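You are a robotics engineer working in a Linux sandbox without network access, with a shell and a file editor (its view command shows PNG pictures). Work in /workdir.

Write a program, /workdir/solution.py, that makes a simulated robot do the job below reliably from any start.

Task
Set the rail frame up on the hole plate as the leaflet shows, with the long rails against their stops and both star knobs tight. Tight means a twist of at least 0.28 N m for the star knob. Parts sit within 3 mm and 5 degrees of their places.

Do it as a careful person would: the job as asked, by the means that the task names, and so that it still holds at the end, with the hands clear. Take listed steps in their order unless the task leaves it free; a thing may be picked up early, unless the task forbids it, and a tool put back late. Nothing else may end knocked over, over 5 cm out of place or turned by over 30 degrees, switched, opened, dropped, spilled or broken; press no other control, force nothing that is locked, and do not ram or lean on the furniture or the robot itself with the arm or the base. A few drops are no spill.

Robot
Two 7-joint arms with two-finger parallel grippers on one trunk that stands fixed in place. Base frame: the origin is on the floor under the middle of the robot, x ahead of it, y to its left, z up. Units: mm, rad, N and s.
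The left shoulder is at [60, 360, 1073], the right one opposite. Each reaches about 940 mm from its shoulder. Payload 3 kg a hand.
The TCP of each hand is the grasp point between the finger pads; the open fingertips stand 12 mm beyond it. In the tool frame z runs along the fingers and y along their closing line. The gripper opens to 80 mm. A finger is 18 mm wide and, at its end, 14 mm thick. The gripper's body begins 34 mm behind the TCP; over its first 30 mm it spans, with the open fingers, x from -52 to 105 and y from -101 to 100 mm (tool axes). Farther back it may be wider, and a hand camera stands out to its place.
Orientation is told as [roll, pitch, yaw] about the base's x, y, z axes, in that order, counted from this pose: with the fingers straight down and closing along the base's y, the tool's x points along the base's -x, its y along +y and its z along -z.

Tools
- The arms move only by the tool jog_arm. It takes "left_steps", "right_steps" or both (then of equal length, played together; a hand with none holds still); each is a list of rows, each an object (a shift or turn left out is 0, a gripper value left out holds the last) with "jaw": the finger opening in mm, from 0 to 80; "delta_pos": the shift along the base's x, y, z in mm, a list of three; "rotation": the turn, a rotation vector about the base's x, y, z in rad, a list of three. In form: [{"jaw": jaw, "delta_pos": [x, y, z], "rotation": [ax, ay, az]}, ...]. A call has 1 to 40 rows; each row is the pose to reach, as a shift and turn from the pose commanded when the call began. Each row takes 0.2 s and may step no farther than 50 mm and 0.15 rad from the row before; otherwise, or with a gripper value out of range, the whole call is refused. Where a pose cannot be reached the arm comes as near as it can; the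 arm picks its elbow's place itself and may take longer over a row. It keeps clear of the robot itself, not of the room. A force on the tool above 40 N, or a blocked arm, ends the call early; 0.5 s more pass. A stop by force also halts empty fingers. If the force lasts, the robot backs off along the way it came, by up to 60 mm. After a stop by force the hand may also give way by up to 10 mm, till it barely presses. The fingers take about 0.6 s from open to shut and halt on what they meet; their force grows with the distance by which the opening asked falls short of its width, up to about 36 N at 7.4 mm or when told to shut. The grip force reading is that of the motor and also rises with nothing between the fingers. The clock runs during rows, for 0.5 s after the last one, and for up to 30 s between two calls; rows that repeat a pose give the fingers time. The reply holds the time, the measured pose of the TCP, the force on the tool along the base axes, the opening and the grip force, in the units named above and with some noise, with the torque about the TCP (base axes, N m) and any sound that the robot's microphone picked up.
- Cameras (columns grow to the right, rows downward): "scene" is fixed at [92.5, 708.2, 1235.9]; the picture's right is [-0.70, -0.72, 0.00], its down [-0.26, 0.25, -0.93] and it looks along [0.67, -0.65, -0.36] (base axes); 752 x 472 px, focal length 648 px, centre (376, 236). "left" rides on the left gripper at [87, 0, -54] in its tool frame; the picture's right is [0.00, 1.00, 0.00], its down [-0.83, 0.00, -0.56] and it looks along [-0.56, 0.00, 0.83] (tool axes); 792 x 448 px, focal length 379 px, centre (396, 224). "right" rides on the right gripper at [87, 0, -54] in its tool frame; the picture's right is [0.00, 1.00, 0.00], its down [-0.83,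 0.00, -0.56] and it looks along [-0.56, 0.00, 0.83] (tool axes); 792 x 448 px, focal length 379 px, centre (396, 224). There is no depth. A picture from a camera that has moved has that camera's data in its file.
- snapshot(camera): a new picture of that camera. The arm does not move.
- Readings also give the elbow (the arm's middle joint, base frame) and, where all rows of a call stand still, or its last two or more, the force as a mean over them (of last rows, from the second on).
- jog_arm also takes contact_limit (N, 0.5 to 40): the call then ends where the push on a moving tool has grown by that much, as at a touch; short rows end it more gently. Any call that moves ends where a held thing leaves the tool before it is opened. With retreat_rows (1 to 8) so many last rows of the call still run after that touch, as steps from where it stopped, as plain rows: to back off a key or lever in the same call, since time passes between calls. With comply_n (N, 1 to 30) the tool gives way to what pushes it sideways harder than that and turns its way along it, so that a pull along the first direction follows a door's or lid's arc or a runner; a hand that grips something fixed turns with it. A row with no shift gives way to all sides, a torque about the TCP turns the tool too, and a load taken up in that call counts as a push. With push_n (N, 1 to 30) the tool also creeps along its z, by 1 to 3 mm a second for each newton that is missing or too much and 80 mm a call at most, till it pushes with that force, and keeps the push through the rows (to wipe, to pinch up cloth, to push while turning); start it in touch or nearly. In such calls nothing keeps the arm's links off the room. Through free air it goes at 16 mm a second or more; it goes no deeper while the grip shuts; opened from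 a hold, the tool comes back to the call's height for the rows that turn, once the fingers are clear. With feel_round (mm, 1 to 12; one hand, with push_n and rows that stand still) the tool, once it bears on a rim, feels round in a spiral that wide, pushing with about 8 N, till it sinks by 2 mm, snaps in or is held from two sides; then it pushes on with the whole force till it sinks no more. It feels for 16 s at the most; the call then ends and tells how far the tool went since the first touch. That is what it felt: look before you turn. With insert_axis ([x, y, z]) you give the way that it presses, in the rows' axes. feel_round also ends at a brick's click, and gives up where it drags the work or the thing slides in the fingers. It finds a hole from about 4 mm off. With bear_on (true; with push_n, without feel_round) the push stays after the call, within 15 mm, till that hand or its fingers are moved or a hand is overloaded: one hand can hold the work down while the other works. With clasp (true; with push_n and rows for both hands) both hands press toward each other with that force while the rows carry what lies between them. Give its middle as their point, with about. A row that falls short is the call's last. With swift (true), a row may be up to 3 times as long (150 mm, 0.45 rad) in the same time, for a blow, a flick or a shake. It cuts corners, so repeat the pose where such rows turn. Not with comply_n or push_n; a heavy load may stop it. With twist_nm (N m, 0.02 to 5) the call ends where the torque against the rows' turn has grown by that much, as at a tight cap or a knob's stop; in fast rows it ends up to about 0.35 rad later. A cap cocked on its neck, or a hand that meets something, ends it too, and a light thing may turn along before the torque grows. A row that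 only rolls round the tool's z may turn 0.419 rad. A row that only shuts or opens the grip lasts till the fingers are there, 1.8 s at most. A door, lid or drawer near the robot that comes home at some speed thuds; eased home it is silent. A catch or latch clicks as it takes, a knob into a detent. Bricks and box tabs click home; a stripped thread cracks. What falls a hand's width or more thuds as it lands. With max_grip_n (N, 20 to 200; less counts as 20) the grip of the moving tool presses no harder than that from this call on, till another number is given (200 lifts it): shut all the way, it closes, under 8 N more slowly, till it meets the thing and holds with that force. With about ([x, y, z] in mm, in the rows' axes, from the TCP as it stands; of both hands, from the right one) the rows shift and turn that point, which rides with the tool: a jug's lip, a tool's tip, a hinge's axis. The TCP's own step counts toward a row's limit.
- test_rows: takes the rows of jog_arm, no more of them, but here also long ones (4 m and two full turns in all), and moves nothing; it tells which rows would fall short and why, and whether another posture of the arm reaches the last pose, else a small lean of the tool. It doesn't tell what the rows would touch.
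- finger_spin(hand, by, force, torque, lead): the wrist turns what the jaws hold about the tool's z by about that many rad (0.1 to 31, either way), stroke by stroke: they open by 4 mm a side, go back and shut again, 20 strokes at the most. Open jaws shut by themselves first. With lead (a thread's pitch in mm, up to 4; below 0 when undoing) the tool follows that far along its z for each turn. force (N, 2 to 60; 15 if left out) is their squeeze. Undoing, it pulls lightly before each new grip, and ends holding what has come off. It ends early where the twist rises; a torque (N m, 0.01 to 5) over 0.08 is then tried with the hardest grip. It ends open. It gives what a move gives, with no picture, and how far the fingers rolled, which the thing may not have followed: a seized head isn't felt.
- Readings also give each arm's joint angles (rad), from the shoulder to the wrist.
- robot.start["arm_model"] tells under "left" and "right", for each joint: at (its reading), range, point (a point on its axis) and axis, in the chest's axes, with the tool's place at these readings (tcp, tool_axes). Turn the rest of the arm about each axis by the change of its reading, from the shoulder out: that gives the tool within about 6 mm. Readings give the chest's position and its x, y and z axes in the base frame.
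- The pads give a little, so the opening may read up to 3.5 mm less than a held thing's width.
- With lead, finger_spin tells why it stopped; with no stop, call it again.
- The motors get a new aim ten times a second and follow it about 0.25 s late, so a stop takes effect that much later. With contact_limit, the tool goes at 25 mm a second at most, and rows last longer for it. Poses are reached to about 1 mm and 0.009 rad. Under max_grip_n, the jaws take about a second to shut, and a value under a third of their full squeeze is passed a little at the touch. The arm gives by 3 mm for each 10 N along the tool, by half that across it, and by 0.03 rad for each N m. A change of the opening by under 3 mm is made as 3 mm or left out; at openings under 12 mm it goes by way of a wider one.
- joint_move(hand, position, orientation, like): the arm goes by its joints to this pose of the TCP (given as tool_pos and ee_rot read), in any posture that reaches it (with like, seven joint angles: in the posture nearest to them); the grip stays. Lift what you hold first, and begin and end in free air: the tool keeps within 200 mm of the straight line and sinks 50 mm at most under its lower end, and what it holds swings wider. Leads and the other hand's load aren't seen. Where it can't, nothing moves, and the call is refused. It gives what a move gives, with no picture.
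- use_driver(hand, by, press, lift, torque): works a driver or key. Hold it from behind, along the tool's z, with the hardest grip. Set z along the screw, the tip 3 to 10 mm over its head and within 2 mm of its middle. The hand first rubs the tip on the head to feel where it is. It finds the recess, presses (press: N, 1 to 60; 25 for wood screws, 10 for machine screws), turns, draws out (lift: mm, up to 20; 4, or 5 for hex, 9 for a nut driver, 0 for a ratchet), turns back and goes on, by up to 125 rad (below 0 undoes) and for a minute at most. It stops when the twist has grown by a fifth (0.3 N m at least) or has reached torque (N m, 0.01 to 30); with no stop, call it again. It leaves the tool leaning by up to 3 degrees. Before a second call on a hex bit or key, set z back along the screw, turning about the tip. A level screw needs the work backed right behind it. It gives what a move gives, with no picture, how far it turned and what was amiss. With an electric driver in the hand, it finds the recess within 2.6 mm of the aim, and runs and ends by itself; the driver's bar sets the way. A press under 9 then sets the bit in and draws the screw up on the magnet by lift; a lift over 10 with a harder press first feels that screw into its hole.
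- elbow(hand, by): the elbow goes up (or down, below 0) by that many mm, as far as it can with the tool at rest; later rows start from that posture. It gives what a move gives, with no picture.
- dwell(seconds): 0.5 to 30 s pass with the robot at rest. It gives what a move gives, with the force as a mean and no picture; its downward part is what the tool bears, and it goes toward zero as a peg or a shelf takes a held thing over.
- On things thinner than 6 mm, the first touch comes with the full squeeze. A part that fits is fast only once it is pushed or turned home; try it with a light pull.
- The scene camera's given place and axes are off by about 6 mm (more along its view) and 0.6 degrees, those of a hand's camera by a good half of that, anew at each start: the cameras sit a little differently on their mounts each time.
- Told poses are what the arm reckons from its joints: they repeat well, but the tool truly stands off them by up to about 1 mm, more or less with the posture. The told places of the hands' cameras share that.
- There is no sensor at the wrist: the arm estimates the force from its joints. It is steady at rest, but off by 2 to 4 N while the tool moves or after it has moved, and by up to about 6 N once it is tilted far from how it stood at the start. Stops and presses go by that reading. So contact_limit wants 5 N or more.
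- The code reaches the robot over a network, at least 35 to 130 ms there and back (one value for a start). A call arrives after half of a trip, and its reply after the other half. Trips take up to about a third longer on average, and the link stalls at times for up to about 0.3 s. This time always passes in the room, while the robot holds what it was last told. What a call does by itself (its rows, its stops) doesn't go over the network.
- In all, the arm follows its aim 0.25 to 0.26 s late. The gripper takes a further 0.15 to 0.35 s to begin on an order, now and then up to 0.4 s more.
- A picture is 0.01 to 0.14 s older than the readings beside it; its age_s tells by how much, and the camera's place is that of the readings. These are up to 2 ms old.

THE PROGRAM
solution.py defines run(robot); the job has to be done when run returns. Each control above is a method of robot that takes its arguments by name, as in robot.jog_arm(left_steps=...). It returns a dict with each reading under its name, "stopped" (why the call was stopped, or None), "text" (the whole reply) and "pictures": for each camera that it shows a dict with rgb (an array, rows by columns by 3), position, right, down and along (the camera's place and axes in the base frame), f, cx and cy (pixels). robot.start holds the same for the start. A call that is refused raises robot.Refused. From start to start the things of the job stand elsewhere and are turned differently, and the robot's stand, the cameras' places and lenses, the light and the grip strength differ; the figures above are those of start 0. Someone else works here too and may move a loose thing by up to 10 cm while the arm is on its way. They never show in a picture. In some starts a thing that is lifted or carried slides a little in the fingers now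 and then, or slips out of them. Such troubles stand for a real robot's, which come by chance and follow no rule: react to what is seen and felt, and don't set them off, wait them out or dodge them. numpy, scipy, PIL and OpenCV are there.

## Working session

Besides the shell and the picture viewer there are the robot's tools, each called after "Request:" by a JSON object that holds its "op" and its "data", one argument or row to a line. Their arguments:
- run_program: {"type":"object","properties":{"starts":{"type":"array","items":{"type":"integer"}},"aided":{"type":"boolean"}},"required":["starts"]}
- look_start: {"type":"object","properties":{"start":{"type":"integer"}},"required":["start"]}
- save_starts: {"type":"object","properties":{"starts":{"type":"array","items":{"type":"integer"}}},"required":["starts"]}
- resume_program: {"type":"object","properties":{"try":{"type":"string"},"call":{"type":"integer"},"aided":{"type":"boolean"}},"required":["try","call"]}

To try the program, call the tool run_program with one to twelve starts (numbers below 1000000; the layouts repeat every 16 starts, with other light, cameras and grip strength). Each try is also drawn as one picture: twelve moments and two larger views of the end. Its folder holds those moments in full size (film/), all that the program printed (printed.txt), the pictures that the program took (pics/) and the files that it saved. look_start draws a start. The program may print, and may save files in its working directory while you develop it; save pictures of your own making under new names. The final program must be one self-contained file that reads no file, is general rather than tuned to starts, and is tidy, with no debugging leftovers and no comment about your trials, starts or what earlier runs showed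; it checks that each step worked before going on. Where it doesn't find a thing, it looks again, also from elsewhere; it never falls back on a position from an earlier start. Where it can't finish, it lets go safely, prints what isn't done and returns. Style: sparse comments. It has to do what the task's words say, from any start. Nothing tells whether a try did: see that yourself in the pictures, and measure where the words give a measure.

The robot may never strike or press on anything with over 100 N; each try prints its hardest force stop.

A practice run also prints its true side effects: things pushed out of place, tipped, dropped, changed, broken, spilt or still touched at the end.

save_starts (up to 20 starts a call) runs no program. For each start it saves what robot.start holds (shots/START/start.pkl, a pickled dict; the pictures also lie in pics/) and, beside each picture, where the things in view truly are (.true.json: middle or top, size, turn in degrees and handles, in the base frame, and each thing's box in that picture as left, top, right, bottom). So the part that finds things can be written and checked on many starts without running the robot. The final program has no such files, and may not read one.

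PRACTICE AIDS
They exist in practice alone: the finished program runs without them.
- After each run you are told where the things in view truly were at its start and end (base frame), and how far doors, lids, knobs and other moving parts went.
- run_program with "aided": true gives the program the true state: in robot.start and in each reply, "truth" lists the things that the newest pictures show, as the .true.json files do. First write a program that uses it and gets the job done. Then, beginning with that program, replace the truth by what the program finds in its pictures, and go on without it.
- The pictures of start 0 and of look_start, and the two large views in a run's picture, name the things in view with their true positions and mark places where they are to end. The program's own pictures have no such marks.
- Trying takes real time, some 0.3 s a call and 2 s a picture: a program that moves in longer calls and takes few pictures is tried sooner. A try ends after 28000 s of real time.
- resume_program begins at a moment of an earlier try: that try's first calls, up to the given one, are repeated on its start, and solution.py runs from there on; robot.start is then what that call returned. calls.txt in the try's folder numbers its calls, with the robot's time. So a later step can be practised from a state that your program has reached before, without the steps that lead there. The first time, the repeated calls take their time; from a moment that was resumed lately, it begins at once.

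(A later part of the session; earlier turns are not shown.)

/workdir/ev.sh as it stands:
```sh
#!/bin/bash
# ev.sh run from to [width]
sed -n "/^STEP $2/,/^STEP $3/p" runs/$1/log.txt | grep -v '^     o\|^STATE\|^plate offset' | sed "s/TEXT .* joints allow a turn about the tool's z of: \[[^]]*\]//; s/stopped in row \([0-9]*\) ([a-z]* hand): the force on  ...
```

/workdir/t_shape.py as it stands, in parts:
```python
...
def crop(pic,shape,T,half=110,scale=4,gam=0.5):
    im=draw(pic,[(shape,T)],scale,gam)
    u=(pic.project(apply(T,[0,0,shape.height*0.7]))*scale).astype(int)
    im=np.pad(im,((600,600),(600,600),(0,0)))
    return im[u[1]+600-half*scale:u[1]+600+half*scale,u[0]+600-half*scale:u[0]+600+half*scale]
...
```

```bash
cd /workdir && for r in 203 206; do echo == $r; ./ev.sh 013_start$r 'sliding' 'left clamp' 130 | grep -v 'jog [0-9][0-9] \[' | head -60; done
```

```text
== 203
STEP sliding the far long rail home 421 306
 423.4 r jog 3 [ 64.4 -153.89 135.07] F [-1.0, 2.0, -1.2] jaw 50.8 0.1 
 425.6 r jog 8 [ 56.34 -304.32 69.57] F [0.1, 1.8, -0.4] jaw 50.8 0.1 
refind long rail [ 66.01 -153.75 0.25] [ 0.95 -0.11 0.25] 0.77 True
 427.2 r jog 4 [ 56.32 -304.37 48.26] F [0.3, 2.9, -0.1] jaw 50.8 0.0 
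 429.0 r jog 6 c9.0 [ 56.62 -304.57 28.56] F [-1.9, 3.3, 0.1] jaw 50.8 0.2 
 430.9 r jog 2 [ 56.72 -304.57 28.66] F [-0.8, 2.6, 0.3] jaw 39.8 38.0 
 434.4 r jog 14 c9.0 [ 64.46 -243.33 28.66] F [0.6, 0.7, -1.5] jaw 39.8 38.7 
left over 0.47339641224379303
 437.6 r jog 9 c9.0 [ 67.71 -208.12 29.06] F [0.5, 2.9, 0.9] jaw 39.8 38.1 
left over 0.5999538485118112
 440.6 r jog 12 c9.0 [ 66.89 -157.12 29.36] F [0.3, 0.8, -0.3] jaw 39.8 38.4 
left over 0.4632173409775121
 444.3 r jog 20 c8 [ 67.56 -149.92 29.96] F [0.4, -0.3, -0.2] jaw 39.8 38.2 TOUCH15
end at [66.83 1.36 2.56]
 445.6 r jog 2 [ 67.06 -149.52 30.56] F [0.3, -1.1, 0.5] jaw 50.6 0.1 
 447.9 r jog 5 [ 66.56 -149.02 71.66] F [-1.3, 2.2, -2.0] jaw 50.8 0.1 
STEP near long rail 448 306
refind long rail [-176.26 249.66 -27.72] [ 0.24 0.02 -0.05] 0.91 True
 462.6 l jog 4 [-176.42 250.12 20.55] F [1.9, 0.2, 1.5] jaw 51.3 0.1 
 464.4 l jog 6 c9.0 [-175.72 249.42 0.75] F [1.4, 0.5, 1.9] jaw 51.3 0.1 
 466.4 l jog 2 [-175.82 249.62 0.75] F [2.2, 0.5, 1.5] jaw 39.8 37.8 
 468.0 l jog 5 [-176.22 249.52 27.55] F [1.4, -0.4, -4.9] jaw 39.8 37.8 
grip long rail [-0.48 0.61 -0.87] [ 0.92 -3.65 4.82] 0.7 0.78
 473.1 l jog 2 [-68.54 -15.08 71.83] F [1.6, 0.8, -2.4] jaw 39.8 38.0 
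 475.2 l jog 7 c9.0 [-68.44 -14.78 61.33] F [1.6, 1.0, -2.1] jaw 39.8 37.4 
 478.1 l jog 11 c9.0 [-68.04 -15.38 29.83] F [5.5, -1.1, -1.6] jaw 39.8 37.5 
 479.5 l jog 4 [-68.05 -8.18 29.53] F [5.2, -2.0, -2.7] jaw 39.8 37.5 
 483.0 l jog 20 c8 [-68.27 1.12 29.43] F [1.2, -1.9, -3.2] jaw 39.8 38.0 TOUCH14
end at [-67.51 1.8 0.09]
 484.4 l jog 2 [-69.47 1.22 30.03] F [-0.2, -0.5, -0.5] jaw 50.8 0.0 
 486.1 l jog 5 [-69.47 0.92 71.53] F [1.9, 1.3, -0.7] jaw 50.8 0.0 
STEP long rails against their stops 453 486
 504.7 r jog 6 c9.0 [ 0.33 -25.3 26.46] F [-3.1, 0.9, 1.2] jaw 50.8 0.0 
 506.1 r jog 2 [ 0.13 -25. 27.36] F [-2.6, 0.9, 1.3] jaw 68.4 0.0 
 507.6 r jog 2 [ -0.07 -25.01 26.26] F [-1.2, 0.9, -0.6] jaw 50.4 0.0 
 509.2 r jog 5 [ 0.33 -24.9 134.86] F [0.0, 0.6, -1.5] jaw 50.4 0.0 
sits long rail [-1.25 0.13 0.46] 0 0.81
 
 518.4 r jog 3 [ -1.32 -44.87 80.51] F [-2.1, 0.8, 1.5] jaw 51.0 0.0 
 
SETBACK the right hand did not get where it was sent
 520.9 r jog 3 [ -3.01 -46.68 135.01] F [-2.6, -0.3, 1.2] jaw 51.0 0.0 
 523.3 r jog 9 [ 0.1 -25.17 51.21] F [-0.7, 1.1, 0.5] jaw 51.0 0.1 
 525.3 r jog 7 c9.0 [ 0.5 -25.46 25.91] F [-1.0, 1.2, 1.1] jaw 51.0 0.2 
 526.7 r jog 2 [ 0.3 -25.56 27.61] F [-1.0, 1.3, 1.8] jaw 68.4 0.1 
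 528.0 r jog 2 [ 0. -25.47 26.31] F [-2.0, 2.3, -0.2] jaw 49.5 0.1 
 529.6 r jog 5 [ -0.3 -25.07 135.21] F [0.3, 0.6, -0.1] jaw 49.5 0.0 
sits long rail [-1.83 -0.64 0.14] -3 0.78
 
 538.9 r jog 3 [ -1.78 -44.97 79.83] F [0.3, 2.1, -0.5] jaw 50.6 0.1 
 
SETBACK the right hand did not get where it was sent
 541.6 r jog 3 [ -2.27 -46.67 134.83] F [-1.9, 0.2, -0.2] jaw 50.6 0.0 
 544.0 r jog 9 [ -0.26 -24.66 50.53] F [-1.3, 3.7, 0.3] jaw 50.6 0.0 
 545.8 r jog 6 c9.0 [ 0.14 -25.06 26.23] F [-1.6, 1.5, -1.1] jaw 50.6 0.1 
 547.1 r jog 2 [ -0.06 -24.86 26.73] F [-1.7, 2.2, 0.2] jaw 68.2 0.1 
 548.5 r jog 2 [ -0.16 -25.16 26.33] F [-0.7, 2.0, -1.3] jaw 50.4 0.0 
 550.1 r jog 5 [ 0.24 -24.76 134.73] F [-0.1, -0.1, 0.6] jaw 50.4 0.0 
sits long rail [-1.87 -0.26 0.12] -1 0.78
== 206
STEP sliding the far long rail home 419 304
 421.1 r jog 3 [ 65.2 -153.98 135.24] F [-1.3, -0.8, -1.1] jaw 50.9 0.0 
 423.3 r jog 8 [ 55. -303.84 69.34] F [0.4, -2.2, -0.8] jaw 50.9 0.2 
refind long rail [ 66.23 -153.31 0.05] [1.18 0.33 0.05] 0.9 True
 424.8 r jog 4 [ 56.95 -304.31 48.87] F [1.4, -2.0, -1.4] jaw 50.9 0.1 
 426.5 r jog 6 c9.0 [ 56.55 -303.81 27.87] F [1.0, -0.8, 0.6] jaw 50.9 0.0 
 428.1 r jog 2 [ 56.45 -303.81 27.87] F [1.2, -0.7, 0.0] jaw 39.9 26.3 
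 431.5 r jog 14 c9.0 [ 64.83 -242.76 28.17] F [0.8, -1.7, -0.7] jaw 39.9 26.2 
left over 0.26578247909282754
 433.8 r jog 9 c9.0 [ 67.04 -208.15 28.17] F [-0.6, -2.4, -0.9] jaw 39.9 25.8 
left over 0.4321669441808448
 437.0 r jog 12 c9.0 [ 67.16 -156.35 27.97] F [0.5, -1.7, -1.1] jaw 39.9 26.0 
left over 0.6671733895114887
 440.3 r jog 20 c8 [ 67.33 -149.65 28.87] F [0.4, -4.0, -0.8] jaw 39.9 25.9 TOUCH14
end at [67. 1.27 1.65]
 441.7 r jog 2 [ 67.33 -149.85 28.87] F [0.0, -2.5, -0.8] jaw 50.8 0.1 
 443.3 r jog 5 [ 67.12 -149.15 70.87] F [1.0, 0.1, -2.9] jaw 50.9 0.0 
STEP near long rail 443 304
refind long rail [-197.39 209.99 -27.65] [-0.02 -0. -0.11] 0.84 True
 457.6 l jog 4 [-197.16 209.55 20.21] F [-0.3, -0.6, 0.1] jaw 51.4 0.2 
 459.2 l jog 5 c9.0 [-197.16 210.65 0.81] F [0.2, -0.4, 0.3] jaw 51.4 0.1 
 460.9 l jog 2 [-196.96 210.65 0.91] F [0.5, -0.2, 0.5] jaw 39.9 26.0 
 462.4 l jog 5 [-197.56 210.15 27.31] F [0.2, -0.8, -3.6] jaw 39.9 25.1 
grip long rail [-0. 0.04 0.56] [ 0.04 -18.64 -0.38] 0.84 0.89
 467.2 l jog 2 [-67.81 -13.97 70.53] F [0.0, 0.2, -3.2] jaw 39.9 26.0 
 469.2 l jog 7 c9.0 [-67.81 -13.77 59.53] F [0.5, 0.7, -2.7] jaw 39.9 26.3 
 471.9 l jog 11 c9.0 [-68.01 -13.97 28.53] F [1.5, 1.3, -0.3] jaw 39.9 25.9 
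 473.3 l jog 4 [-68.01 -6.17 28.63] F [0.8, -1.3, -2.2] jaw 39.9 25.9 
 476.5 l jog 20 c8 [-67.91 1.33 28.83] F [1.5, -2.1, -3.0] jaw 39.9 26.1 TOUCH13
end at [-67.92 0.57 0.94]
 477.8 l jog 2 [-68.51 1.93 28.63] F [1.3, -0.6, 1.0] jaw 50.9 0.1 
 479.4 l jog 5 [-68.51 2.03 70.63] F [0.6, 1.6, 0.1] jaw 50.9 0.0 
STEP long rails against their stops 448 479
 497.8 r jog 6 c9.0 [ 0.06 -25.31 26.37] F [0.1, 1.7, 0.0] jaw 50.9 0.1 
 499.2 r jog 2 [ -0.04 -25.21 27.17] F [-0.3, 0.7, 1.8] jaw 68.2 0.1 
 500.5 r jog 2 [ -0.04 -25.31 26.07] F [0.5, 0.8, 0.7] jaw 50.2 0.0 
 502.1 r jog 5 [ -0.04 -25.01 134.67] F [0.9, -0.7, -2.4] jaw 50.2 0.0 
sits long rail [-1.62 -3.35 -0.07] -2 0.85
 
 511.3 r jog 3 [ -1.52 -45.45 80.57] F [-1.1, 1.5, 0.5] jaw 51.0 0.1 
 
SETBACK the right hand did not get where it was sent
 513.8 r jog 3 [ -2.32 -45.35 135.47] F [-0.4, 1.0, 0.1] jaw 51.0 0.1 
 516.1 r jog 9 [ -0.72 -25.75 50.47] F [0.2, -1.0, -0.2] jaw 51.0 0.1 
 517.9 r jog 6 c9.0 [ 1.08 -25.04 25.87] F [0.2, 0.2, 0.1] jaw 51.0 0.1 
 519.1 r jog 2 [ -0.13 -24.54 26.07] F [-2.5, -1.2, 0.3] jaw 68.2 0.1 
 520.5 r jog 2 [ 0.58 -25.14 26.17] F [0.7, -0.3, -0.7] jaw 50.2 0.1 
 522.0 r jog 5 [ 0.77 -24.64 135.07] F [-0.2, -0.3, -1.5] jaw 50.2 0.1 
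sits long rail [-1.38 -2.71 -0.16] 0 0.88
 
 531.1 r jog 3 [ -2.12 -44.8 80.94] F [-1.4, 1.7, -0.3] jaw 51.0 0.0 
 
SETBACK the right hand did not get where it was sent
 533.5 r jog 3 [ -2.81 -47.7 134.34] F [-1.1, 1.6, 0.4] jaw 51.0 0.1 
 535.9 r jog 9 [ -0.13 -24.99 51.44] F [-0.5, -0.6, -1.2] jaw 51.0 0.0 
 537.8 r jog 7 c9.0 [ 0.27 -25.58 26.24] F [-0.5, 0.1, 0.4] jaw 51.0 0.1 
 539.0 r jog 2 [ -0.23 -25.19 26.64] F [-4.1, 0.1, 0.5] jaw 68.2 0.1 
 540.4 r jog 2 [ -0.23 -25.29 26.64] F [-1.4, 0.3, -0.5] jaw 50.2 0.1 
 542.0 r jog 5 [ -0.13 -24.99 134.54] F [-0.8, 0.7, -0.6] jaw 50.2 0.0 
sits long rail [-1.6 -2.41 -0.13] -2 0.86
```

```bash
cd /workdir && for r in 193 200; do echo == $r; grep -n -B7 -m2 'SETBACK the [a-z]* hand did not' runs/013_start$r/log.txt | cut -c1-420; done
```

```text
== 193
272-  381.4 r jog 3  [-12.55  74.69 135.24] F [1.0, -1.2, -1.7] jaw 50.6 0.1  
273-  384.2 r jog 40  [  6.08  14.7  134.94] F [-0.2, -1.6, -0.8] jaw 0.0 25.4  
274-     TEXT right hand out of reach, approached as far as the arm can: row 10 (row 10: the arm is stretched; short by 7.0 mm and 0.122 rad) | right joints allow a turn about the tool's z of: [3.665, -2.094]
275-  385.5 r jog 4  [  4.38  10.9  104.54] F [-0.9, 0.9, 0.3] jaw 0.0 25.8  
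276-     TEXT right hand out of reach, approached as far as the arm can: row 2 (row 2: the arm is stretched; short by 10.0 mm and 0.017 rad) | right joints allow a turn about the tool's z of: [3.491, -2.269]
277-  386.7 r jog 34  [  3.38   9.1  105.14] F [0.0, 0.0, -0.8] jaw 0.0 25.7  
278-     TEXT right hand out of reach, approached as far as the arm can: row 2 (row 2: the arm is stretched; short by 9.0 mm and 0.14 rad) | right joints allow a turn about the tool's z of: [3.491, -2.269]
279:SETBACK the right hand did not get where it was sent
280-  387.9 r jog 2  [  3.08   9.3  135.74] F [-0.6, -0.1, -1.7] jaw 0.0 25.7  
281-  388.7 r jog 35  [  2.68   9.4  135.84] F [-0.3, -0.9, -0.8] jaw 0.0 25.5  
282-     TEXT right hand out of reach, approached as far as the arm can: row 1 (row 1: the arm is stretched; short by 3.0 mm and 0.052 rad) | right joints allow a turn about the tool's z of: [3.491, -2.269]
283-  390.0 r jog 33  [  1.38   6.   134.54] F [-0.9, -1.5, -0.8] jaw 0.0 25.4  
284-     TEXT right hand out of reach, approached as far as the arm can: row 2 (row 2: the arm is stretched; short by 9.0 mm and 0.14 rad) | right joints allow a turn about the tool's z of: [3.491, -2.269]
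285:SETBACK the right hand did not get where it was sent
== 200
357-sits long rail [-1.3   0.24  0.34] -8 0.8
358-     o027_sits_long
359-  515.9 r jog 40  [ -1.57 -45.74 145.55] F [-0.5, -1.0, -1.3] jaw 51.0 0.1  
360-     TEXT right hand out of reach, approached as far as the arm can: row 13 (row 13: the arm is stretched; short by 4.0 mm and 0.087 rad) | right joints allow a turn about the tool's z of: [3.316, -2.443]
361-  517.1 r jog 3  [ -1.47 -45.64  80.35] F [0.3, -1.3, -0.4] jaw 51.0 0.1  
362-  518.2 r jog 29  [ -2.57 -48.64  80.55] F [0.1, -0.9, -0.9] jaw 51.0 0.0  
363-     TEXT right hand out of reach, approached as far as the arm can: row 2 (row 2: the arm is stretched; short by 6.0 mm and 0.157 rad) | right joints allow a turn about the tool's z of: [3.316, -2.443]
364:SETBACK the right hand did not get where it was sent
--
514-     TEXT left hand out of reach, approached as far as the arm can: row 1 (row 1: joint 7 at its end (1 is at the shoulder); short by 28.0 mm and 0.0 rad) | left joints allow a turn about the tool's z of: [0.0, -5.76] | stops so far: 1, the hardest at 40 N
515-  1012.0 l jog 40  [-0.42 76.93 78.79] F [0.5, -0.8, 0.0] jaw 52.3 0.1  
516-     TEXT left hand out of reach, approached as far as the arm can: row 1 (row 1: joint 7 at its end (1 is at the shoulder); short by 5.0 mm and 0.07 rad) | left joints allow a turn about the tool's z of: [0.0, -5.76] | stops so far: 1, the hardest at 40 N
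517-  1012.8 l jog 2  [-0.42 76.93 78.79] F [0.4, -0.9, 0.0] jaw 52.3 0.1  
518-     TEXT left hand out of reach, approached as far as the arm can: row 1 (row 1: joint 7 at its end (1 is at the shoulder); short by 15.0 mm and 0.0 rad) | left joints allow a turn about the tool's z of: [0.0, -5.76] | stops so far: 1, the hardest at 40 N
519-  1013.6 l jog 38  [-0.42 76.93 78.69] F [0.5, -0.8, 0.1] jaw 52.3 0.0  
520-     TEXT left hand out of reach, approached as far as the arm can: row 1 (row 1: joint 7 at its end (1 is at the shoulder); short by 5.0 mm and 0.07 rad) | left joints allow a turn about the tool's z of: [0.0, -5.76] | stops so far: 1, the hardest at 40 N
521:SETBACK the left hand did not get where it was sent
```

```bash
cd /workdir && for r in 193 196 197 198 199 200 202 203 204 205 206 207; do echo == $r; grep 'SETBACK' runs/013_start$r/log.txt | uniq -c; cat runs/013_start$r/printed.txt | grep TROUBLE; done; cat runs/013_start204/log.txt | tail -32 | cut -c1-260
```

```text
== 193
      1 SETBACK the stop pin slipped out of the fingers
      5 SETBACK the right hand did not get where it was sent
TROUBLE right short rail it failed five times
== 196
      1 SETBACK the stop pin slipped out of the fingers
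      1 SETBACK the short rail does not go into its place
TROUBLE right short rail there is no room to set the short rail down
== 197
      1 SETBACK the right hand did not get where it was sent
== 198
      1 SETBACK the stop pin slipped out of the fingers
      1 SETBACK the washer slipped out of the fingers
== 199
      6 SETBACK the stop pin does not go into its place
TROUBLE stop pin 6 it failed five times
== 200
      1 SETBACK the right hand did not get where it was sent
      5 SETBACK the left hand did not get where it was sent
TROUBLE right star knob it failed five times
== 202
      1 SETBACK the star knob slipped out of the fingers
TROUBLE right star knob a star knob was not found
== 203
      5 SETBACK the right hand did not get where it was sent
TROUBLE long rails against their stops it failed five times
== 204
== 205
      1 SETBACK the earth post slipped out of the fingers
TROUBLE earth post a earth post was not found
== 206
      5 SETBACK the right hand did not get where it was sent
TROUBLE long rails against their stops it failed five times
== 207
      1 SETBACK the short rail slipped out of the fingers
      5 SETBACK the right hand did not get where it was sent
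TROUBLE long rails against their stops it failed five times
sits star knob [-0.05 -0.06 -1.06] -14 0.64
sits star knob [0.06 0.29 0.14] 363 0.27
sits star knob [-0.05 -0.05 -1.02] 881 0.63
     o054_sits_star
  1124.5 l jog 40  [-266.17  425.67  245.48] F [0.8, -1.6, -0.3] jaw 80.0 0.0  
  1126.8 l jog 9  [-310.07  489.76  259.78] F [0.3, -0.9, -0.7] jaw 80.0 0.1  
  1135.4 r jog 40  [ -75.12 -153.46  183.95] F [0.6, 1.5, 0.8] jaw 79.6 0.0  
  1137.8 r jog 9  [-29.48 -89.76 169.45] F [0.0, 0.6, 2.2] jaw 79.6 0.1  
sits long rail [ 0.02 -0.01  1.11] 3 0.8
     o055_sits_long
sits long rail [ 0.05 -0.07  0.7 ] 1 0.41
     o056_sits_long
sits short rail [0.24 0.7  0.35] -8 0.78
     o057_sits_short
sits clamp bar [ 0.31 -0.16 -0.93] 0 0.89
     o058_sits_clamp
sits washer [ 0.03 -0.08  0.  ] 0 0.0
     o059_sits_washer
sits stop pin [-0.27 -0.49  0.28] 0 0.66
     o060_sits_stop
sits stop pin [ 0.11 -0.18  0.  ] 0 0.62
     o061_sits_stop
sits earth post [0.27 0.49 0.33] 0 0.64
     o062_sits_earth
sits star knob [-0.15 -0.27 -0.2 ] -7 0.64
sits star knob [-0.15 -0.26 -0.24] -4 0.63
sits star knob [ 0.3  -0.51 -0.12] 458 0.24
sits star knob [-0.14 -0.27 -0.19] 889 0.67
     o063_sits_star
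  1147.2 r jog 40  [-265.03 -426.52  245.46] F [0.3, 0.1, 0.0] jaw 79.6 0.0  
  1149.6 r jog 9  [-310.16 -490.01  260.56] F [1.0, 0.7, 1.7] jaw 79.6 0.0  
STATE 22 1150.7
```

```bash
cd /workdir && ./ev.sh 013_start200 'left star' 'xxx' 330 | head -52
```

```text
STEP left star knob 647 494
 657.1 r jog 40 [-265.74 -429.74 241.3 ] F [-0.1, 3.0, 1.6] jaw 40.9 0.1 
 659.2 r jog 8 [-309.95 -490.46 260.5 ] F [-0.3, 2.7, 0.2] jaw 40.9 0.0 
 667.8 l jog 40 [-89.31 420.17 141.94] F [-0.6, -0.5, -1.0] jaw 50.8 0.1 
 670.0 l jog 8 [-75.48 414.95 43.04] F [-0.4, 0.3, -2.3] jaw 50.8 0.1 
refind star knob [-76. 413.92 -27.78] [-0.4 -1.14 0.25] 0.71 True
 671.5 l jog 4 [-76.82 413.57 20.59] F [-0.6, 1.6, 0.1] jaw 50.8 0.1 
 673.1 l jog 5 c9.0 [-75.32 413.68 1.59] F [-0.2, 0.0, 0.5] jaw 50.8 0.0 
 674.9 l jog 2 [-75.32 413.78 1.69] F [-0.4, -0.1, 0.7] jaw 40.1 36.1 
 676.5 l jog 5 [-75.72 413.98 28.59] F [0.6, -0.7, -0.8] jaw 40.1 36.5 
 680.1 l jog 15 [ -0.15 75.27 103.79] F [-0.3, 0.2, -1.2] jaw 40.1 36.4 
grip star knob [0.02 0.24 0.18] [ 4.17 -12.68 0.19] 0.68 0.71
 681.6 l jog 2 [ 0.68 74.72 95.04] F [0.3, -0.1, -0.5] jaw 40.1 36.2 
 683.7 l jog 11 c6 [ 0.38 75.02 88.54] F [-1.2, 0.0, -1.2] jaw 40.1 35.8 TOUCH8
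 | stops so far: 1, the hardest at 40 N | TOUCH8
knob base [-0.37 74.9 59.35]
STEP tightening the left knob 659 684
 751.9 l fin 0 {'by': 31, 'force': 20, 'torque': 0.6, 'lead': 1.5} [ 0.87 75.32 85.14] F [0.3, 0.7, 0.2] jaw 61.3 0.0 
 TEXT stops so far: 1, the hardest at 40 N | fingers rolled: 16.232 | strokes: 6
 818.6 l fin 0 {'by': 31, 'force': 20, 'torque': 0.6, 'lead': 1.5} [ 0.77 75.72 81.34] F [-0.6, -0.2, -0.2] jaw 61.5 0.1 
 TEXT stops so far: 1, the hardest at 40 N | fingers rolled: 15.708 | strokes: 6
 893.2 l fin 0 {'by': 31, 'force': 20, 'torque': 0.6, 'lead': 1.5} [ 0.37 75.22 79.24] F [0.7, -0.1, -0.8] jaw 61.9 0.0 
 TEXT stops so far: 1, the hardest at 40 N | fingers rolled: 10.472 | strokes: 8
 976.0 l fin 0 {'by': 31, 'force': 20, 'torque': 0.6, 'lead': 1.5} [-0.53 76.21 79.04] F [0.5, -0.8, -0.9] jaw 62.2 0.1 
 TEXT stops so far: 1, the hardest at 40 N | fingers rolled: 5.114 | strokes: 11
 1007.2 l fin 0 {'by': 31, 'force': 20, 'torque': 0.6, 'lead': 1.5} [-0.23 76.82 78.94] F [-0.4, 1.3, 0.4] jaw 40.3 20.8 the arm has no room for the strokes 
 TEXT stops so far: 1, the hardest at 40 N | fingers rolled: 0.035 | strokes: 5 | stopped: the arm has no room for the strokes
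 1008.5 l jog 5 [-0.33 76.81 78.84] F [0.9, -1.7, -0.1] jaw 40.1 35.7 
 | stops so far: 1, the hardest at 40 N
sits star knob [ 0.02 -0.03 0.3 ] 206 0.69
sits star knob [ 0.02 -0.03 0.29] 206 0.69
sits star knob [ 0.01 -0.02 0.29] 206 0.69
sits star knob [ 2.19 -5.01 2.75] 769 0.34
STEP right star knob 659 1008
 1010.7 l jog 3 [-0.32 76.93 78.79] F [1.2, -1.8, 0.5] jaw 40.1 35.5 
 | stops so far: 1, the hardest at 40 N
 1012.0 l jog 40 [-0.42 76.93 78.79] F [0.5, -0.8, 0.0] jaw 52.3 0.1 
 | stops so far: 1, the hardest at 40 N
 1012.8 l jog 2 [-0.42 76.93 78.79] F [0.4, -0.9, 0.0] jaw 52.3 0.1 
 | stops so far: 1, the hardest at 40 N
 1013.6 l jog 38 [-0.42 76.93 78.69] F [0.5, -0.8, 0.1] jaw 52.3 0.0 
 | stops so far: 1, the hardest at 40 N
SETBACK the left hand did not get where it was sent
 1014.5 l jog 3 [-0.42 76.93 78.79] F [0.4, -0.8, 0.2] jaw 52.3 0.0 
 | stops so far: 1, the hardest at 40 N
 1015.2 l jog 40 [-0.42 76.93 78.79] F [0.4, -0.9, 0.1] jaw 52.3 0.1 
 | stops so far: 1, the hardest at 40 N
 1016.0 l jog 2 [-0.42 76.93 78.79] F [0.4, -0.9, 0.1] jaw 52.3 0.0 
 | stops so far: 1, the hardest at 40 N
 1016.8 l jog 38 [-0.42 76.93 78.79] F [0.4, -0.9, 0.1] jaw 52.3 0.1 
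 | stops so far: 1, the hardest at 40 N
SETBACK the left hand did not get where it was sent
```

```bash
cd /workdir && ./ev.sh 013_start196 'right short' 'xxx' 200 | head -70; ./ev.sh 013_start199 'stop pin 6' 'xxx' 200 | head -50
```

```text
STEP right short rail 388 307
 390.6 r jog 3 [-11.3 74.82 134.68] F [-1.7, -0.4, -1.0] jaw 50.6 0.1 
 393.6 r jog 12 [ 42.49 -247.21 45.98] F [-0.3, 0.2, -0.2] jaw 50.6 0.0 
refind short rail [ 62.77 -238.3 -27.86] [-0.2 0.5 0.09] 0.73 True
 395.0 r jog 4 [ 43.08 -247.22 24.55] F [-1.1, 0.0, -0.9] jaw 50.6 0.2 
 396.8 r jog 6 c9.0 [ 42.48 -246.92 4.45] F [-1.2, -0.6, -0.6] jaw 50.6 0.1 
 398.6 r jog 2 [ 42.58 -246.92 4.75] F [-0.8, -0.5, 2.2] jaw 40.9 35.0 
 400.3 r jog 5 [ 42.48 -246.42 30.85] F [-0.3, -0.5, -0.8] jaw 40.9 35.1 
 403.2 r jog 12 [-22.31 -75.18 107.35] F [-1.7, 0.6, -1.5] jaw 40.9 34.8 
grip short rail [-0.49 -0.19 -3.56] [ 0.87 30.54 -21.87] 0.48 0.57
 404.7 r jog 2 [-22.39 -74.78 102.85] F [-1.5, 0.8, -1.5] jaw 40.9 35.0 
 406.4 r jog 6 c9.0 [-22.49 -75.18 96.35] F [-3.8, 1.4, 3.0] jaw 40.7 34.4 
 407.6 r jog 3 [-23.19 -75.88 107.15] F [-1.2, -0.4, -2.7] jaw 40.7 34.3 
grip short rail [ 0.37 -0.01 1.17] [ 0.07 16.76 -9.35] 0.61 0.64
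 409.1 r jog 2 [-21.51 -75.5 101.63] F [-1.2, 0.0, -4.3] jaw 40.7 33.9 
 410.0 r jog 2 [-22.31 -74.4 102.13] F [-1.1, -0.6, -3.3] jaw 40.7 34.3 
 410.9 r jog 2 [-22.01 -75.5 101.63] F [-1.5, 0.2, -2.7] jaw 40.7 34.5 
 412.7 r jog 6 c9.0 [-22.01 -74.6 95.83] F [-2.1, 0.5, 5.4] jaw 40.7 33.9 
 413.8 r jog 3 [-22.21 -76.1 105.43] F [-1.1, 0.3, -1.5] jaw 40.7 34.0 
grip short rail [0.26 0.3 1.93] [ 1.09 15.32 -2.47] 0.56 0.59
 415.4 r jog 2 [-21.85 -75.23 99.95] F [-1.8, 0.2, -1.5] jaw 40.7 34.4 
 417.5 r jog 7 c9.0 [-22.25 -74.23 94.45] F [-0.8, -0.3, -0.8] jaw 40.3 32.8 TOUCH7
 418.8 r jog 4 c9.0 [-21.55 -74.43 94.25] F [-2.3, -0.2, 5.8] jaw 40.3 32.3 
 420.0 r jog 3 [-22.15 -75.63 103.45] F [-0.9, -0.6, -2.0] jaw 40.3 32.6 
SETBACK the short rail does not go into its place
 TRUTH stop pin [-100. -126. 9.] -142.0 [25.0, 25.0, 58.0]
 TRUTH stop pin [100. 125. 9.] -142.0 [25.0, 25.0, 58.0]
 TRUTH stop pin [ 50. 175. 9.] -121.0 [25.0, 25.0, 58.0]
 TRUTH stop pin [-100. 125. 9.] -135.0 [25.0, 25.0, 58.0]
 TRUTH stop pin [ 100. -125. 9.] -149.0 [25.0, 25.0, 58.0]
 TRUTH stop pin [-50. 175. 9.] -132.0 [25.0, 25.0, 58.0]
 TRUTH earth post [ 0. -175. 12.] -142.0 [26.0, 26.0, 64.0]
 TRUTH long frame rail [-189. 216. -13.] -83.0 [324.0, 40.0, 30.0]
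 TRUTH short frame rail [ 1. 75. 15.] 0.0 [93.0, 40.0, 30.0]
 TRUTH clamp bar [ 54. -401. -12.] -26.0 [160.0, 25.0, 12.0]
 TRUTH thrust washer [ -67. -341. -14.] -116.0 [30.0, 30.0, 8.0]
 TRUTH long frame rail [-169. -163. -13.] -90.0 [324.0, 40.0, 30.0]
 TRUTH short frame rail [ 1. -77. 88.] 0.0 [93.0, 40.0, 30.0]
 TRUTH clamp bar [ 30. -450. -12.] -26.0 [160.0, 25.0, 12.0]
 TRUTH thrust washer [ -91. -390. -14.] -116.0 [30.0, 30.0, 8.0]
 TRUTH star knob [-99. 363. -11.] -112.0 [42.0, 41.0, 35.0]
 TRUTH stop pin [-100. -126. 9.] -142.0 [25.0, 25.0, 58.0]
 TRUTH stop pin [100. 125. 9.] -142.0 [25.0, 25.0, 58.0]
 TRUTH stop pin [ 50. 175. 9.] -121.0 [25.0, 25.0, 58.0]
 TRUTH stop pin [-100. 125. 9.] -135.0 [25.0, 25.0, 58.0]
 TRUTH stop pin [ 100. -125. 9.] -149.0 [25.0, 25.0, 58.0]
 TRUTH stop pin [-50. 175. 9.] -132.0 [25.0, 25.0, 58.0]
 TRUTH earth post [ 0. -175. 12.] -142.0 [26.0, 26.0, 64.0]
 TRUTH long frame rail [-189. 216. -13.] -83.0 [324.0, 40.0, 30.0]
 TRUTH short frame rail [ 1. 75. 15.] 0.0 [93.0, 40.0, 30.0]
 TRUTH clamp bar [ 54. -401. -12.] -26.0 [160.0, 25.0, 12.0]
 TRUTH thrust washer [ -67. -341. -14.] -116.0 [30.0, 30.0, 8.0]
 TRUTH long frame rail [-169. -163. -13.] -90.0 [324.0, 40.0, 30.0]
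 TRUTH short frame rail [ 1. -77. 88.] 0.0 [93.0, 40.0, 30.0]
 TRUTH clamp bar [ 30. -450. -12.] -26.0 [160.0, 25.0, 12.0]
 TRUTH thrust washer [ -91. -390. -14.] -116.0 [30.0, 30.0, 8.0]
 TRUTH star knob [-99. 363. -11.] -112.0 [42.0, 41.0, 35.0]
 TRUTH stop pin [-100. -126. 9.] -142.0 [25.0, 25.0, 58.0]
 TRUTH stop pin [ 50. 175. 9.] -121.0 [25.0, 25.0, 58.0]
 TRUTH stop pin [-100. 125. 9.] -135.0 [25.0, 25.0, 58.0]
 TRUTH stop pin [ 100. -125. 9.] -149.0 [25.0, 25.0, 58.0]
 TRUTH stop pin [-50. 175. 9.] -132.0 [25.0, 25.0, 58.0]
 TRUTH earth post [ 0. -175. 12.] -142.0 [26.0, 26.0, 64.0]
 TRUTH long frame rail [-189. 216. -13.] -83.0 [324.0, 40.0, 30.0]
 TRUTH short frame rail [ 1. 75. 15.] 0.0 [93.0, 40.0, 30.0]
 TRUTH clamp bar [ 54. -401. -12.] -26.0 [160.0, 25.0, 12.0]
 TRUTH thrust washer [ -67. -341. -14.] -116.0 [30.0, 30.0, 8.0]
 TRUTH long frame rail [-169. -163. -13.] -90.0 [324.0, 40.0, 30.0]
 TRUTH short frame rail [ 1. -77. 88.] 0.0 [93.0, 40.0, 30.0]
 TRUTH clamp bar [ 30. -450. -12.] -26.0 [160.0, 25.0, 12.0]
STEP stop pin 6 188 262
 264.3 l jog 3 [-49.7 175.88 135.19] F [0.5, -0.7, -2.6] jaw 36.4 0.2 
 266.3 l jog 7 [ 0.97 278.2 67.59] F [-0.9, -0.9, -2.3] jaw 36.4 0.1 
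refind stop pin [ 0.83 279.21 -22.25] [-0.06 0.78 -0.22] 0.75 True
 267.8 l jog 4 [ 0.85 279.48 45.75] F [0.1, -0.2, -0.4] jaw 36.4 0.1 
 269.6 l jog 6 c9.0 [ 1.15 279.28 25.85] F [-0.1, -0.2, 0.8] jaw 36.4 0.0 
 271.0 l jog 2 [ 1.15 279.18 25.85] F [-0.3, -0.1, 0.6] jaw 24.8 24.0 
 272.5 l jog 5 [ 0.85 278.78 52.15] F [0.3, 0.6, -3.9] jaw 24.8 24.0 
 275.9 l jog 14 [-99.77 -24.84 60.45] F [-0.4, 0.9, -3.7] jaw 24.8 24.1 
grip stop pin [-0.86 -0.14 -1.55] [ 3.35 -57.77 0.07] 0.68 0.75
 277.3 l jog 2 [-100.86 -24.17 53.74] F [1.6, -2.5, -2.6] jaw 24.8 24.2 
 279.3 l jog 7 c9.0 [-100.86 -24.37 47.04] F [-0.1, 1.0, 3.8] jaw 24.8 23.8 
 280.5 l jog 3 [-100.86 -24.57 58.14] F [2.3, -1.7, -4.9] jaw 24.8 23.8 
grip stop pin [-0.05 0.01 0.13] [-0.06 0.24 -0. ] 0.78 0.81
 281.9 l jog 2 [-100.52 -24.95 54.05] F [1.5, -3.1, -2.0] jaw 24.8 24.5 
 283.9 l jog 7 c9.0 [-101.62 -24.75 46.75] F [-1.8, -1.7, 5.0] jaw 24.8 23.8 
 285.1 l jog 3 [-100.52 -24.25 58.05] F [1.0, -1.2, -5.6] jaw 24.8 23.9 
grip stop pin [-0.05 -0.02 0.09] [ 0.36 -1.32 0. ] 0.76 0.79
 286.4 l jog 2 [-101.16 -24.75 53.05] F [0.9, -0.1, -4.5] jaw 24.8 23.7 
 287.4 l jog 2 [-100.16 -23.85 53.05] F [-0.1, -0.7, -5.1] jaw 24.8 24.2 
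 288.4 l jog 2 [-100.96 -24.75 53.65] F [0.4, -1.2, -4.4] jaw 24.8 24.1 
 290.4 l jog 7 c9.0 [-100.66 -24.05 47.45] F [1.3, -1.2, 3.1] jaw 24.8 23.9 
 291.6 l jog 3 [-100.86 -24.45 57.55] F [1.5, -0.5, -4.8] jaw 24.8 23.9 
SETBACK the stop pin does not go into its place
 292.6 l jog 2 [-100.66 -24.35 60.65] F [-0.2, -0.3, -4.7] jaw 24.8 24.3 
grip stop pin [-0.03 0. 0.07] [-0.46 -0.47 -0.01] 0.76 0.79
 294.0 l jog 2 [-102. -24.47 53.48] F [0.2, -0.3, -3.2] jaw 24.8 24.4 
 295.0 l jog 2 [-100.6 -25.07 53.28] F [0.1, -0.5, -3.2] jaw 24.8 23.6 
 295.9 l jog 2 [-100.8 -23.77 53.58] F [1.1, 0.5, -3.6] jaw 24.8 23.9 
 297.9 l jog 7 c9.0 [-100.5 -24.07 47.28] F [0.6, 1.3, 3.7] jaw 24.8 23.8 
 299.1 l jog 3 [-101.7 -25.27 57.38] F [0.4, -0.3, -4.4] jaw 24.8 23.8 
grip stop pin [-0.04 0.01 0.06] [-0.95 -0.86 -0.01] 0.78 0.81
 300.5 l jog 2 [-100.65 -24.44 53.04] F [1.0, -0.6, -2.9] jaw 24.8 24.1 
 302.3 l jog 6 c9.0 [-101.95 -23.84 45.84] F [-0.3, 0.2, 2.4] jaw 24.8 24.4 
 303.5 l jog 3 [-100.95 -24.04 58.84] F [0.4, -2.0, -4.4] jaw 24.8 23.9 
grip stop pin [-0.03 -0.02 0.03] [ 0.23 -0.54 0. ] 0.77 0.8
 304.9 l jog 2 [-100.77 -24.62 53.17] F [0.7, -1.1, -2.2] jaw 24.8 23.6 
 306.6 l jog 6 c9.0 [-101.47 -25.02 46.57] F [-1.8, -0.4, 2.2] jaw 24.8 23.6 
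 307.8 l jog 3 [-100.47 -24.92 58.37] F [0.1, 0.2, -4.7] jaw 24.8 23.5 
SETBACK the stop pin does not go into its place
 308.8 l jog 2 [-100.47 -24.72 60.37] F [2.4, 0.4, -6.6] jaw 24.8 24.2 
grip stop pin [-0.02 -0. 0.07] [-0.58 -0.79 0. ] 0.77 0.8
 310.2 l jog 2 [-101.63 -24.13 52.96] F [0.1, -0.8, -3.9] jaw 24.8 24.5 
 311.2 l jog 2 [-100.83 -24.83 53.46] F [-0.4, 0.5, -4.5] jaw 24.8 23.9 
 313.3 l jog 7 c9.0 [-102.03 -24.13 45.76] F [0.3, -0.8, -1.7] jaw 24.8 23.9 TOUCH7
 314.5 l jog 3 c9.0 [-101.83 -24.43 45.86] F [-4.5, 2.6, 3.5] jaw 24.8 23.9 
 315.7 l jog 3 [-99.33 -24.43 59.26] F [0.9, -1.2, -6.3] jaw 24.8 23.5 
grip stop pin [ 0.07 0.02 -0.06] [-0.49 -7.28 -0.03] 0.76 0.79
 317.0 l jog 2 [-101.26 -24.32 52.91] F [0.3, 0.6, -4.3] jaw 24.8 24.5 
 318.9 l jog 6 c9.0 [-101.56 -24.62 46.21] F [-0.5, 0.0, -1.7] jaw 24.8 23.9 TOUCH6
```

```bash
cd /workdir && for r in 193 196 198 202 205 207; do echo == $r; grep -v '^     ' runs/013_start$r/log.txt | grep -B3 -A7 'slipped out' | cut -c1-130; done
```

```text
== 193
  174.9 l jog 6 {'contact_limit': 9.0} [ 45.74 314.05  25.7 ] F [1.4, 0.1, 0.1] jaw 35.8 0.1  
  176.5 l jog 2  [ 45.64 313.95  25.8 ] F [1.9, -0.5, -0.2] jaw 24.5 33.2  
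  178.1 l jog 5  [ 45.74 314.05  52.8 ] F [-1.8, 1.2, -2.0] jaw 0.0 25.8 stopped in row 5 (left hand): the held thing left the too
SETBACK the stop pin slipped out of the fingers
  179.9 l jog 6  [ 39.95 310.14 190.4 ] F [-0.6, 3.1, -1.3] jaw 79.9 0.0  
refind stop pin [ 50.76 263.64 -22.14] [-0.14 -0.07 -0.07] 0.71 True
refind earth post [100.61 269.22 -22.02] [ 0.    0.08 -0.  ] 0.85 True
refind star knob [ 65.75 441.28 -28.15] [-0.02  0.05 -0.07] 0.6 True
spot stop pin [ 45.08 313.84 -22.05] 0.47
  182.3 l jog 5  [ 45.09 314.    67.82] F [-1.4, 2.2, 0.3] jaw 35.8 0.0  
refind stop pin [ 45.34 313.77 -22.05] [ 0.26 -0.07 -0.  ] 0.71 True
== 196
  121.4 l jog 5 {'contact_limit': 9.0} [ 26.5  268.33  26.02] F [2.3, -0.9, 1.2] jaw 36.5 0.1  
  122.7 l jog 2  [ 26.5  268.53  26.12] F [0.7, -0.1, 1.0] jaw 24.6 35.0  
  124.2 l jog 5  [ 26.6  268.43  53.42] F [2.0, -2.0, -0.4] jaw 0.0 23.5 stopped in row 5 (left hand): the held thing left the too
SETBACK the stop pin slipped out of the fingers
  125.3 l jog 3  [ 26.4  268.03 134.92] F [1.9, -0.4, 0.0] jaw 0.0 23.6  
  127.1 l jog 6  [ 40.38 310.27 190.02] F [-0.4, -3.3, -1.0] jaw 79.9 0.1  
refind stop pin [ 45.7  314.74 -22.05] [-0.09 -0.08 -0.03] 0.48 True
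refind stop pin [ 92.17 296.21 -22.13] [ 0.15  0.21 -0.05] 0.57 True
refind stop pin [ 73.49 249.67 -22.14] [ 0.12  0.09 -0.08] 0.75 True
refind earth post [119.85 230.98 -22.02] [ 0.13  0.08 -0.02] 0.61 True
refind star knob [ 14.03 425.23 -28.15] [ 0.06  0.27 -0.07] 0.62 True
== 198
  208.2 l jog 6 {'contact_limit': 9.0} [ 50.87 292.41  25.72] F [0.7, -0.9, -0.5] jaw 35.7 0.1  
  209.7 l jog 2  [ 50.87 292.31  25.82] F [0.5, -1.6, -0.5] jaw 24.8 25.1  
  211.2 l jog 5  [ 51.77 291.91  53.42] F [1.3, -0.9, -1.7] jaw 0.0 19.3 stopped in row 5 (left hand): the held thing left the too
SETBACK the stop pin slipped out of the fingers
  212.5 l jog 3  [ 51.47 291.81 134.42] F [1.0, 0.0, -1.1] jaw 0.0 19.2  
  213.9 l jog 3  [ 40.78 309.92 190.62] F [0.9, -0.2, -1.4] jaw 80.1 0.1  
refind earth post [ 86.3  229.9  -22.03] [-0.07  0.07  0.  ] 0.65 True
spot stop pin [ 51.36 291.84 -22.08] 0.59
  216.4 l jog 5  [ 50.71 291.54  67.61] F [0.2, -0.8, 0.5] jaw 36.4 0.1  
refind stop pin [ 50.81 292.02 -22.37] [-0.55  0.18 -0.29] 0.77 True
  218.0 l jog 4  [ 50.5  292.87  45.39] F [0.7, 0.2, -0.6] jaw 36.4 0.1  
--
  638.8 r jog 2  [ -72.46 -351.86   -9.11] F [1.0, 0.7, 0.8] jaw 29.0 25.1  
  640.4 r jog 5  [ -72.47 -352.56   18.09] F [1.2, 1.4, -1.0] jaw 29.0 25.0  
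  642.4 r jog 15  [ -58.42 -298.33  134.89] F [1.1, 2.2, 0.6] jaw 0.0 13.7 stopped in row 6 (right hand): the held thing left the 
SETBACK the washer slipped out of the fingers
  644.2 r jog 6  [ -80.48 -310.43  189.79] F [2.2, 2.4, 1.3] jaw 80.1 0.0  
spot washer [-108.88 -377.77  -18.  ] 0.58
  647.7 r jog 11  [-108.6  -377.8    33.37] F [-0.7, 1.2, 0.6] jaw 40.9 0.0  
refind washer [-108.02 -379.34  -17.97] [ 0.86 -1.57  0.03] 0.26 False
  649.6 r jog 5  [-108.92 -377.78  135.54] F [1.1, -0.9, -0.1] jaw 40.9 0.1  
  651.6 r jog 7  [ -79.31 -310.02  189.54] F [1.3, 1.8, -0.2] jaw 80.1 0.0  
spot washer [-108.29 -378.05  -18.03] 0.57
== 202
  851.6 l jog 2  [ 42.23 447.32   1.67] F [1.2, -1.8, 0.8] jaw 40.0 34.5  
  853.2 l jog 5  [ 42.03 447.22  28.37] F [-0.3, -0.7, -2.3] jaw 40.0 33.7  
  855.0 l jog 22  [ 21.77 406.55 134.47] F [1.6, -0.1, -1.5] jaw 0.0 21.4 stopped in row 6 (left hand): the held thing left the to
SETBACK the star knob slipped out of the fingers
  857.8 l jog 11  [ 39.96 470.22 189.97] F [-0.3, -0.9, -2.3] jaw 79.7 0.0  
  860.0 l jog 5  [-80.33 469.74 190.64] F [-0.3, -1.7, -1.1] jaw 79.7 0.0  
spot pin rack [ 20.55 288.85 -27.78] 0.84
  862.6 l jog 7  [ 40.12 310.14 189.14] F [0.1, -1.2, -1.4] jaw 79.7 0.1  
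refind pin rack [ 20.45 288.67 -27.98] [-0.1  -0.17 -0.19] 0.99 True
  864.8 l jog 5  [-79.64 309.66 190.39] F [1.1, -0.8, -2.3] jaw 79.7 0.1  
  867.4 l jog 7  [-200.35  470.32  190.35] F [0.7, -0.1, -1.1] jaw 79.7 0.1  
== 205
  333.5 r jog 2  [-99.84 -24.96  38.  ] F [-2.1, 0.7, 1.6] jaw 21.7 24.7  
  335.1 r jog 5  [-99.94 -24.56  64.7 ] F [-1.7, 0.3, -1.4] jaw 21.7 25.1  
  336.5 r jog 11  [-91.69 -37.29 134.8 ] F [0.1, 0.8, 3.2] jaw 0.0 19.5 stopped in row 3 (right hand): the held thing left the too
SETBACK the earth post slipped out of the fingers
  338.1 r jog 5  [-80.25   0.27 190.7 ] F [-1.6, 0.6, 3.8] jaw 79.7 0.1  
refind short rail [ -78.35 -243.25  -28.45] [ 1.69 -0.31 -0.19] 0.86 True
  340.3 r jog 5  [-199.93   -0.54  189.42] F [-2.0, 1.3, 2.7] jaw 79.7 0.0  
  342.9 r jog 7  [ -79.61 -150.26  189.93] F [-1.0, -1.5, 1.1] jaw 79.7 0.0  
refind short rail [ -79.23 -243.08  -28.61] [-0.88  0.17 -0.17] 0.9 True
refind washer [ -65.31 -346.02  -17.95] [-0.4   0.12  0.04] 0.63 True
refind washer [ -89.29 -395.58  -17.96] [0.15 0.38 0.02] 0.49 True
== 207
  366.8 r jog 2  [ -14.19 -312.82    1.08] F [-0.9, -1.8, -0.5] jaw 39.5 43.0  
  368.2 r jog 5  [ -14.69 -313.23   27.58] F [-0.7, -0.7, -1.6] jaw 29.5 0.1 stopped in row 5 (right hand): the held thing left th
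  371.3 r jog 13  [-12.13 -74.42 103.28] F [-1.3, -0.4, 0.6] jaw 0.0 33.0  
SETBACK the short rail slipped out of the fingers
  372.3 r jog 2  [-12.03 -75.02 135.28] F [-1.5, -0.9, -0.3] jaw 0.0 32.9  
  373.8 r jog 5  [-80.24   0.28 188.88] F [0.4, -0.5, 0.0] jaw 80.0 0.0  
  376.1 r jog 6  [ -79.49 -150.3   190.81] F [-0.4, 0.4, -0.4] jaw 80.0 0.0  
refind washer [ -72.37 -419.49  -18.  ] [-0.78 -1.07 -0.02] 0.43 True
spot short rail [  -3.3  -309.32  -27.81] 0.82
  379.4 r jog 11  [ -14.48 -313.56   41.55] F [-0.5, -1.0, 0.6] jaw 51.0 0.0  
refind short rail [  -3.27 -309.26  -27.58] [0.03 0.07 0.24] 0.74 True
```

```bash
cd /workdir && ls runs/013_start199/o*jpg | tail -22 | head -6; ls runs/013_start196/o*jpg | tail -5; grep TRUTH runs/013_start199/log.txt | grep 'stop pin' | head -7; tail -22 runs/013_start199/log.txt | grep -v TRUTH | tail -3; grep -v TRUTH runs/013_start199/log.txt | tail -3 | cut -c1-150; cat dev.py sheet.py
```

```text
runs/013_start199/o008_sits_stop.jpg
runs/013_start199/o009_grip_stop.jpg
runs/013_start199/o010_sits_stop.jpg
runs/013_start199/o011_grip_stop.jpg
runs/013_start199/o012_sits_stop.jpg
runs/013_start199/o013_grip_stop.jpg
runs/013_start196/o022_grip_short.jpg
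runs/013_start196/o023_sits_short.jpg
runs/013_start196/o024_grip_short.jpg
runs/013_start196/o025_grip_short.jpg
runs/013_start196/o026_grip_short.jpg
   TRUTH stop pin [100. 125.   9.] -143.0 [25.0, 25.0, 58.0]
   TRUTH stop pin [-100. -126.    9.] -115.0 [25.0, 25.0, 58.0]
   TRUTH stop pin [-100.  125.    9.] -90.0 [25.0, 25.0, 58.0]
   TRUTH stop pin [ 50. 175.   9.] -86.0 [25.0, 25.0, 58.0]
   TRUTH stop pin [-50. 175.   9.] -80.0 [25.0, 25.0, 58.0]
   TRUTH stop pin [-100.  -25.   38.] -107.0 [25.0, 25.0, 58.0]
   TRUTH stop pin [100. 125.   9.] -143.0 [25.0, 25.0, 58.0]
  363.8 l jog 7 {'contact_limit': 9.0} [-100.56  -24.23   47.21] F [0.8, -0.5, 5.2] jaw 24.8 23.8  
  365.0 l jog 3  [-101.36  -24.03   56.51] F [1.4, -0.8, -6.5] jaw 24.8 24.2  
SETBACK the stop pin does not go into its place
import glob,json,sys,time,re
import numpy as np, cv2
from PIL import Image
import geo
for _f in sorted(glob.glob('/workdir/src/[a-w]_*.py')): exec(compile(open(_f).read(),_f,'exec'))
np.set_printoptions(precision=2,suppress=True,linewidth=160)
def cals(run):
    out={}
    for l in open(run+'/printed.txt'):
        m=re.match(r'CAL (\w+) (\[.*?\]) (\[.*?\]) (\S+) (\S+)',l)
        if m: out[m[1]]=(np.array(eval(m[2])),pose(eval(m[3]),turn(z=float(m[4]))))
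    return out
def draw(pic,items,scale=2,gam=0.7):
    im=(255*(pic.raw['rgb']/255)**gam).astype(np.uint8)
    im=cv2.resize(im,None,fx=scale,fy=scale,interpolation=cv2.INTER_CUBIC)
    for shape,T,*rest in items:
        p,n,s,_=seen_edges(pic,shape,T)
        for u in (pic.project(p)+0.5)*scale-0.5:
            cv2.circle(im,(int(round(u[0]*16)),int(round(u[1]*16))),12,(255,0,255),-1,cv2.LINE_AA,4)
        if rest:
            u=pic.project(apply(T,[0,0,shape.height]))*scale
            cv2.putText(im,rest[0],(int(u[0])-20,int(u[1])),0,0.5,(255,255,0),1,cv2.LINE_AA)
    return im
def grid(ims,cols,out):
    h=max(i.shape[0] for i in ims);w=max(i.shape[1] for i in ims)
    M=np.zeros((h*((len(ims)+cols-1)//cols),w*cols,3),np.uint8)
    for k,i in enumerate(ims): M[k//cols*h:k//cols*h+i.shape[0],k%cols*w:k%cols*w+i.shape[1]]=i
    Image.fromarray(M).save(out)
import pickle
SHAPES={s.name:s for s in (PIN,POST,WASHER,KNOB,SHORT_RAIL,LONG_RAIL,BAR)}
def note(*a): pass
def overlay(*a): pass
def loadpic(f):
    d=pickle.load(open(f,'rb'));p=Picture(d['raw'],d['jaw']);p.camera=d['camera'];p.eye=p.camera[:3,3];p.tool=d['tool']
    return p,SHAPES[d['shape']],d['T']
import sys,glob
from PIL import Image,ImageDraw
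out=sys.argv[1];cols=int(sys.argv[2]);sc=float(sys.argv[3]);fs=sys.argv[4:]
w,h=int(792*sc),int(448*sc)
M=Image.new('RGB',(w*cols,h*((len(fs)+cols-1)//cols)))
for i,f in enumerate(fs):
    im=Image.open(f).convert('RGB').resize((w,h),Image.LANCZOS);ImageDraw.Draw(im).text((3,3),f.split('/')[-1],fill=(255,255,0))
    M.paste(im,((i%cols)*w,(i//cols)*h))
M.save(out)
```

```bash
cd /workdir && python - <<'E'
from PIL import Image
fs=['runs/013_start199/o013_grip_stop.jpg','runs/013_start196/o024_grip_short.jpg','runs/013_start196/o026_grip_short.jpg','runs/013_start196/o022_grip_short.jpg']
M=Image.new('RGB',(1200,1000))
for i,f in enumerate(fs):
    im=Image.open(f).crop((394,340,794,672)).resize((600,498),Image.LANCZOS)
    M.paste(im,(i%2*600,i//2*500))
M.save('tmp/a.png')
E
```

```text
(no output)
```

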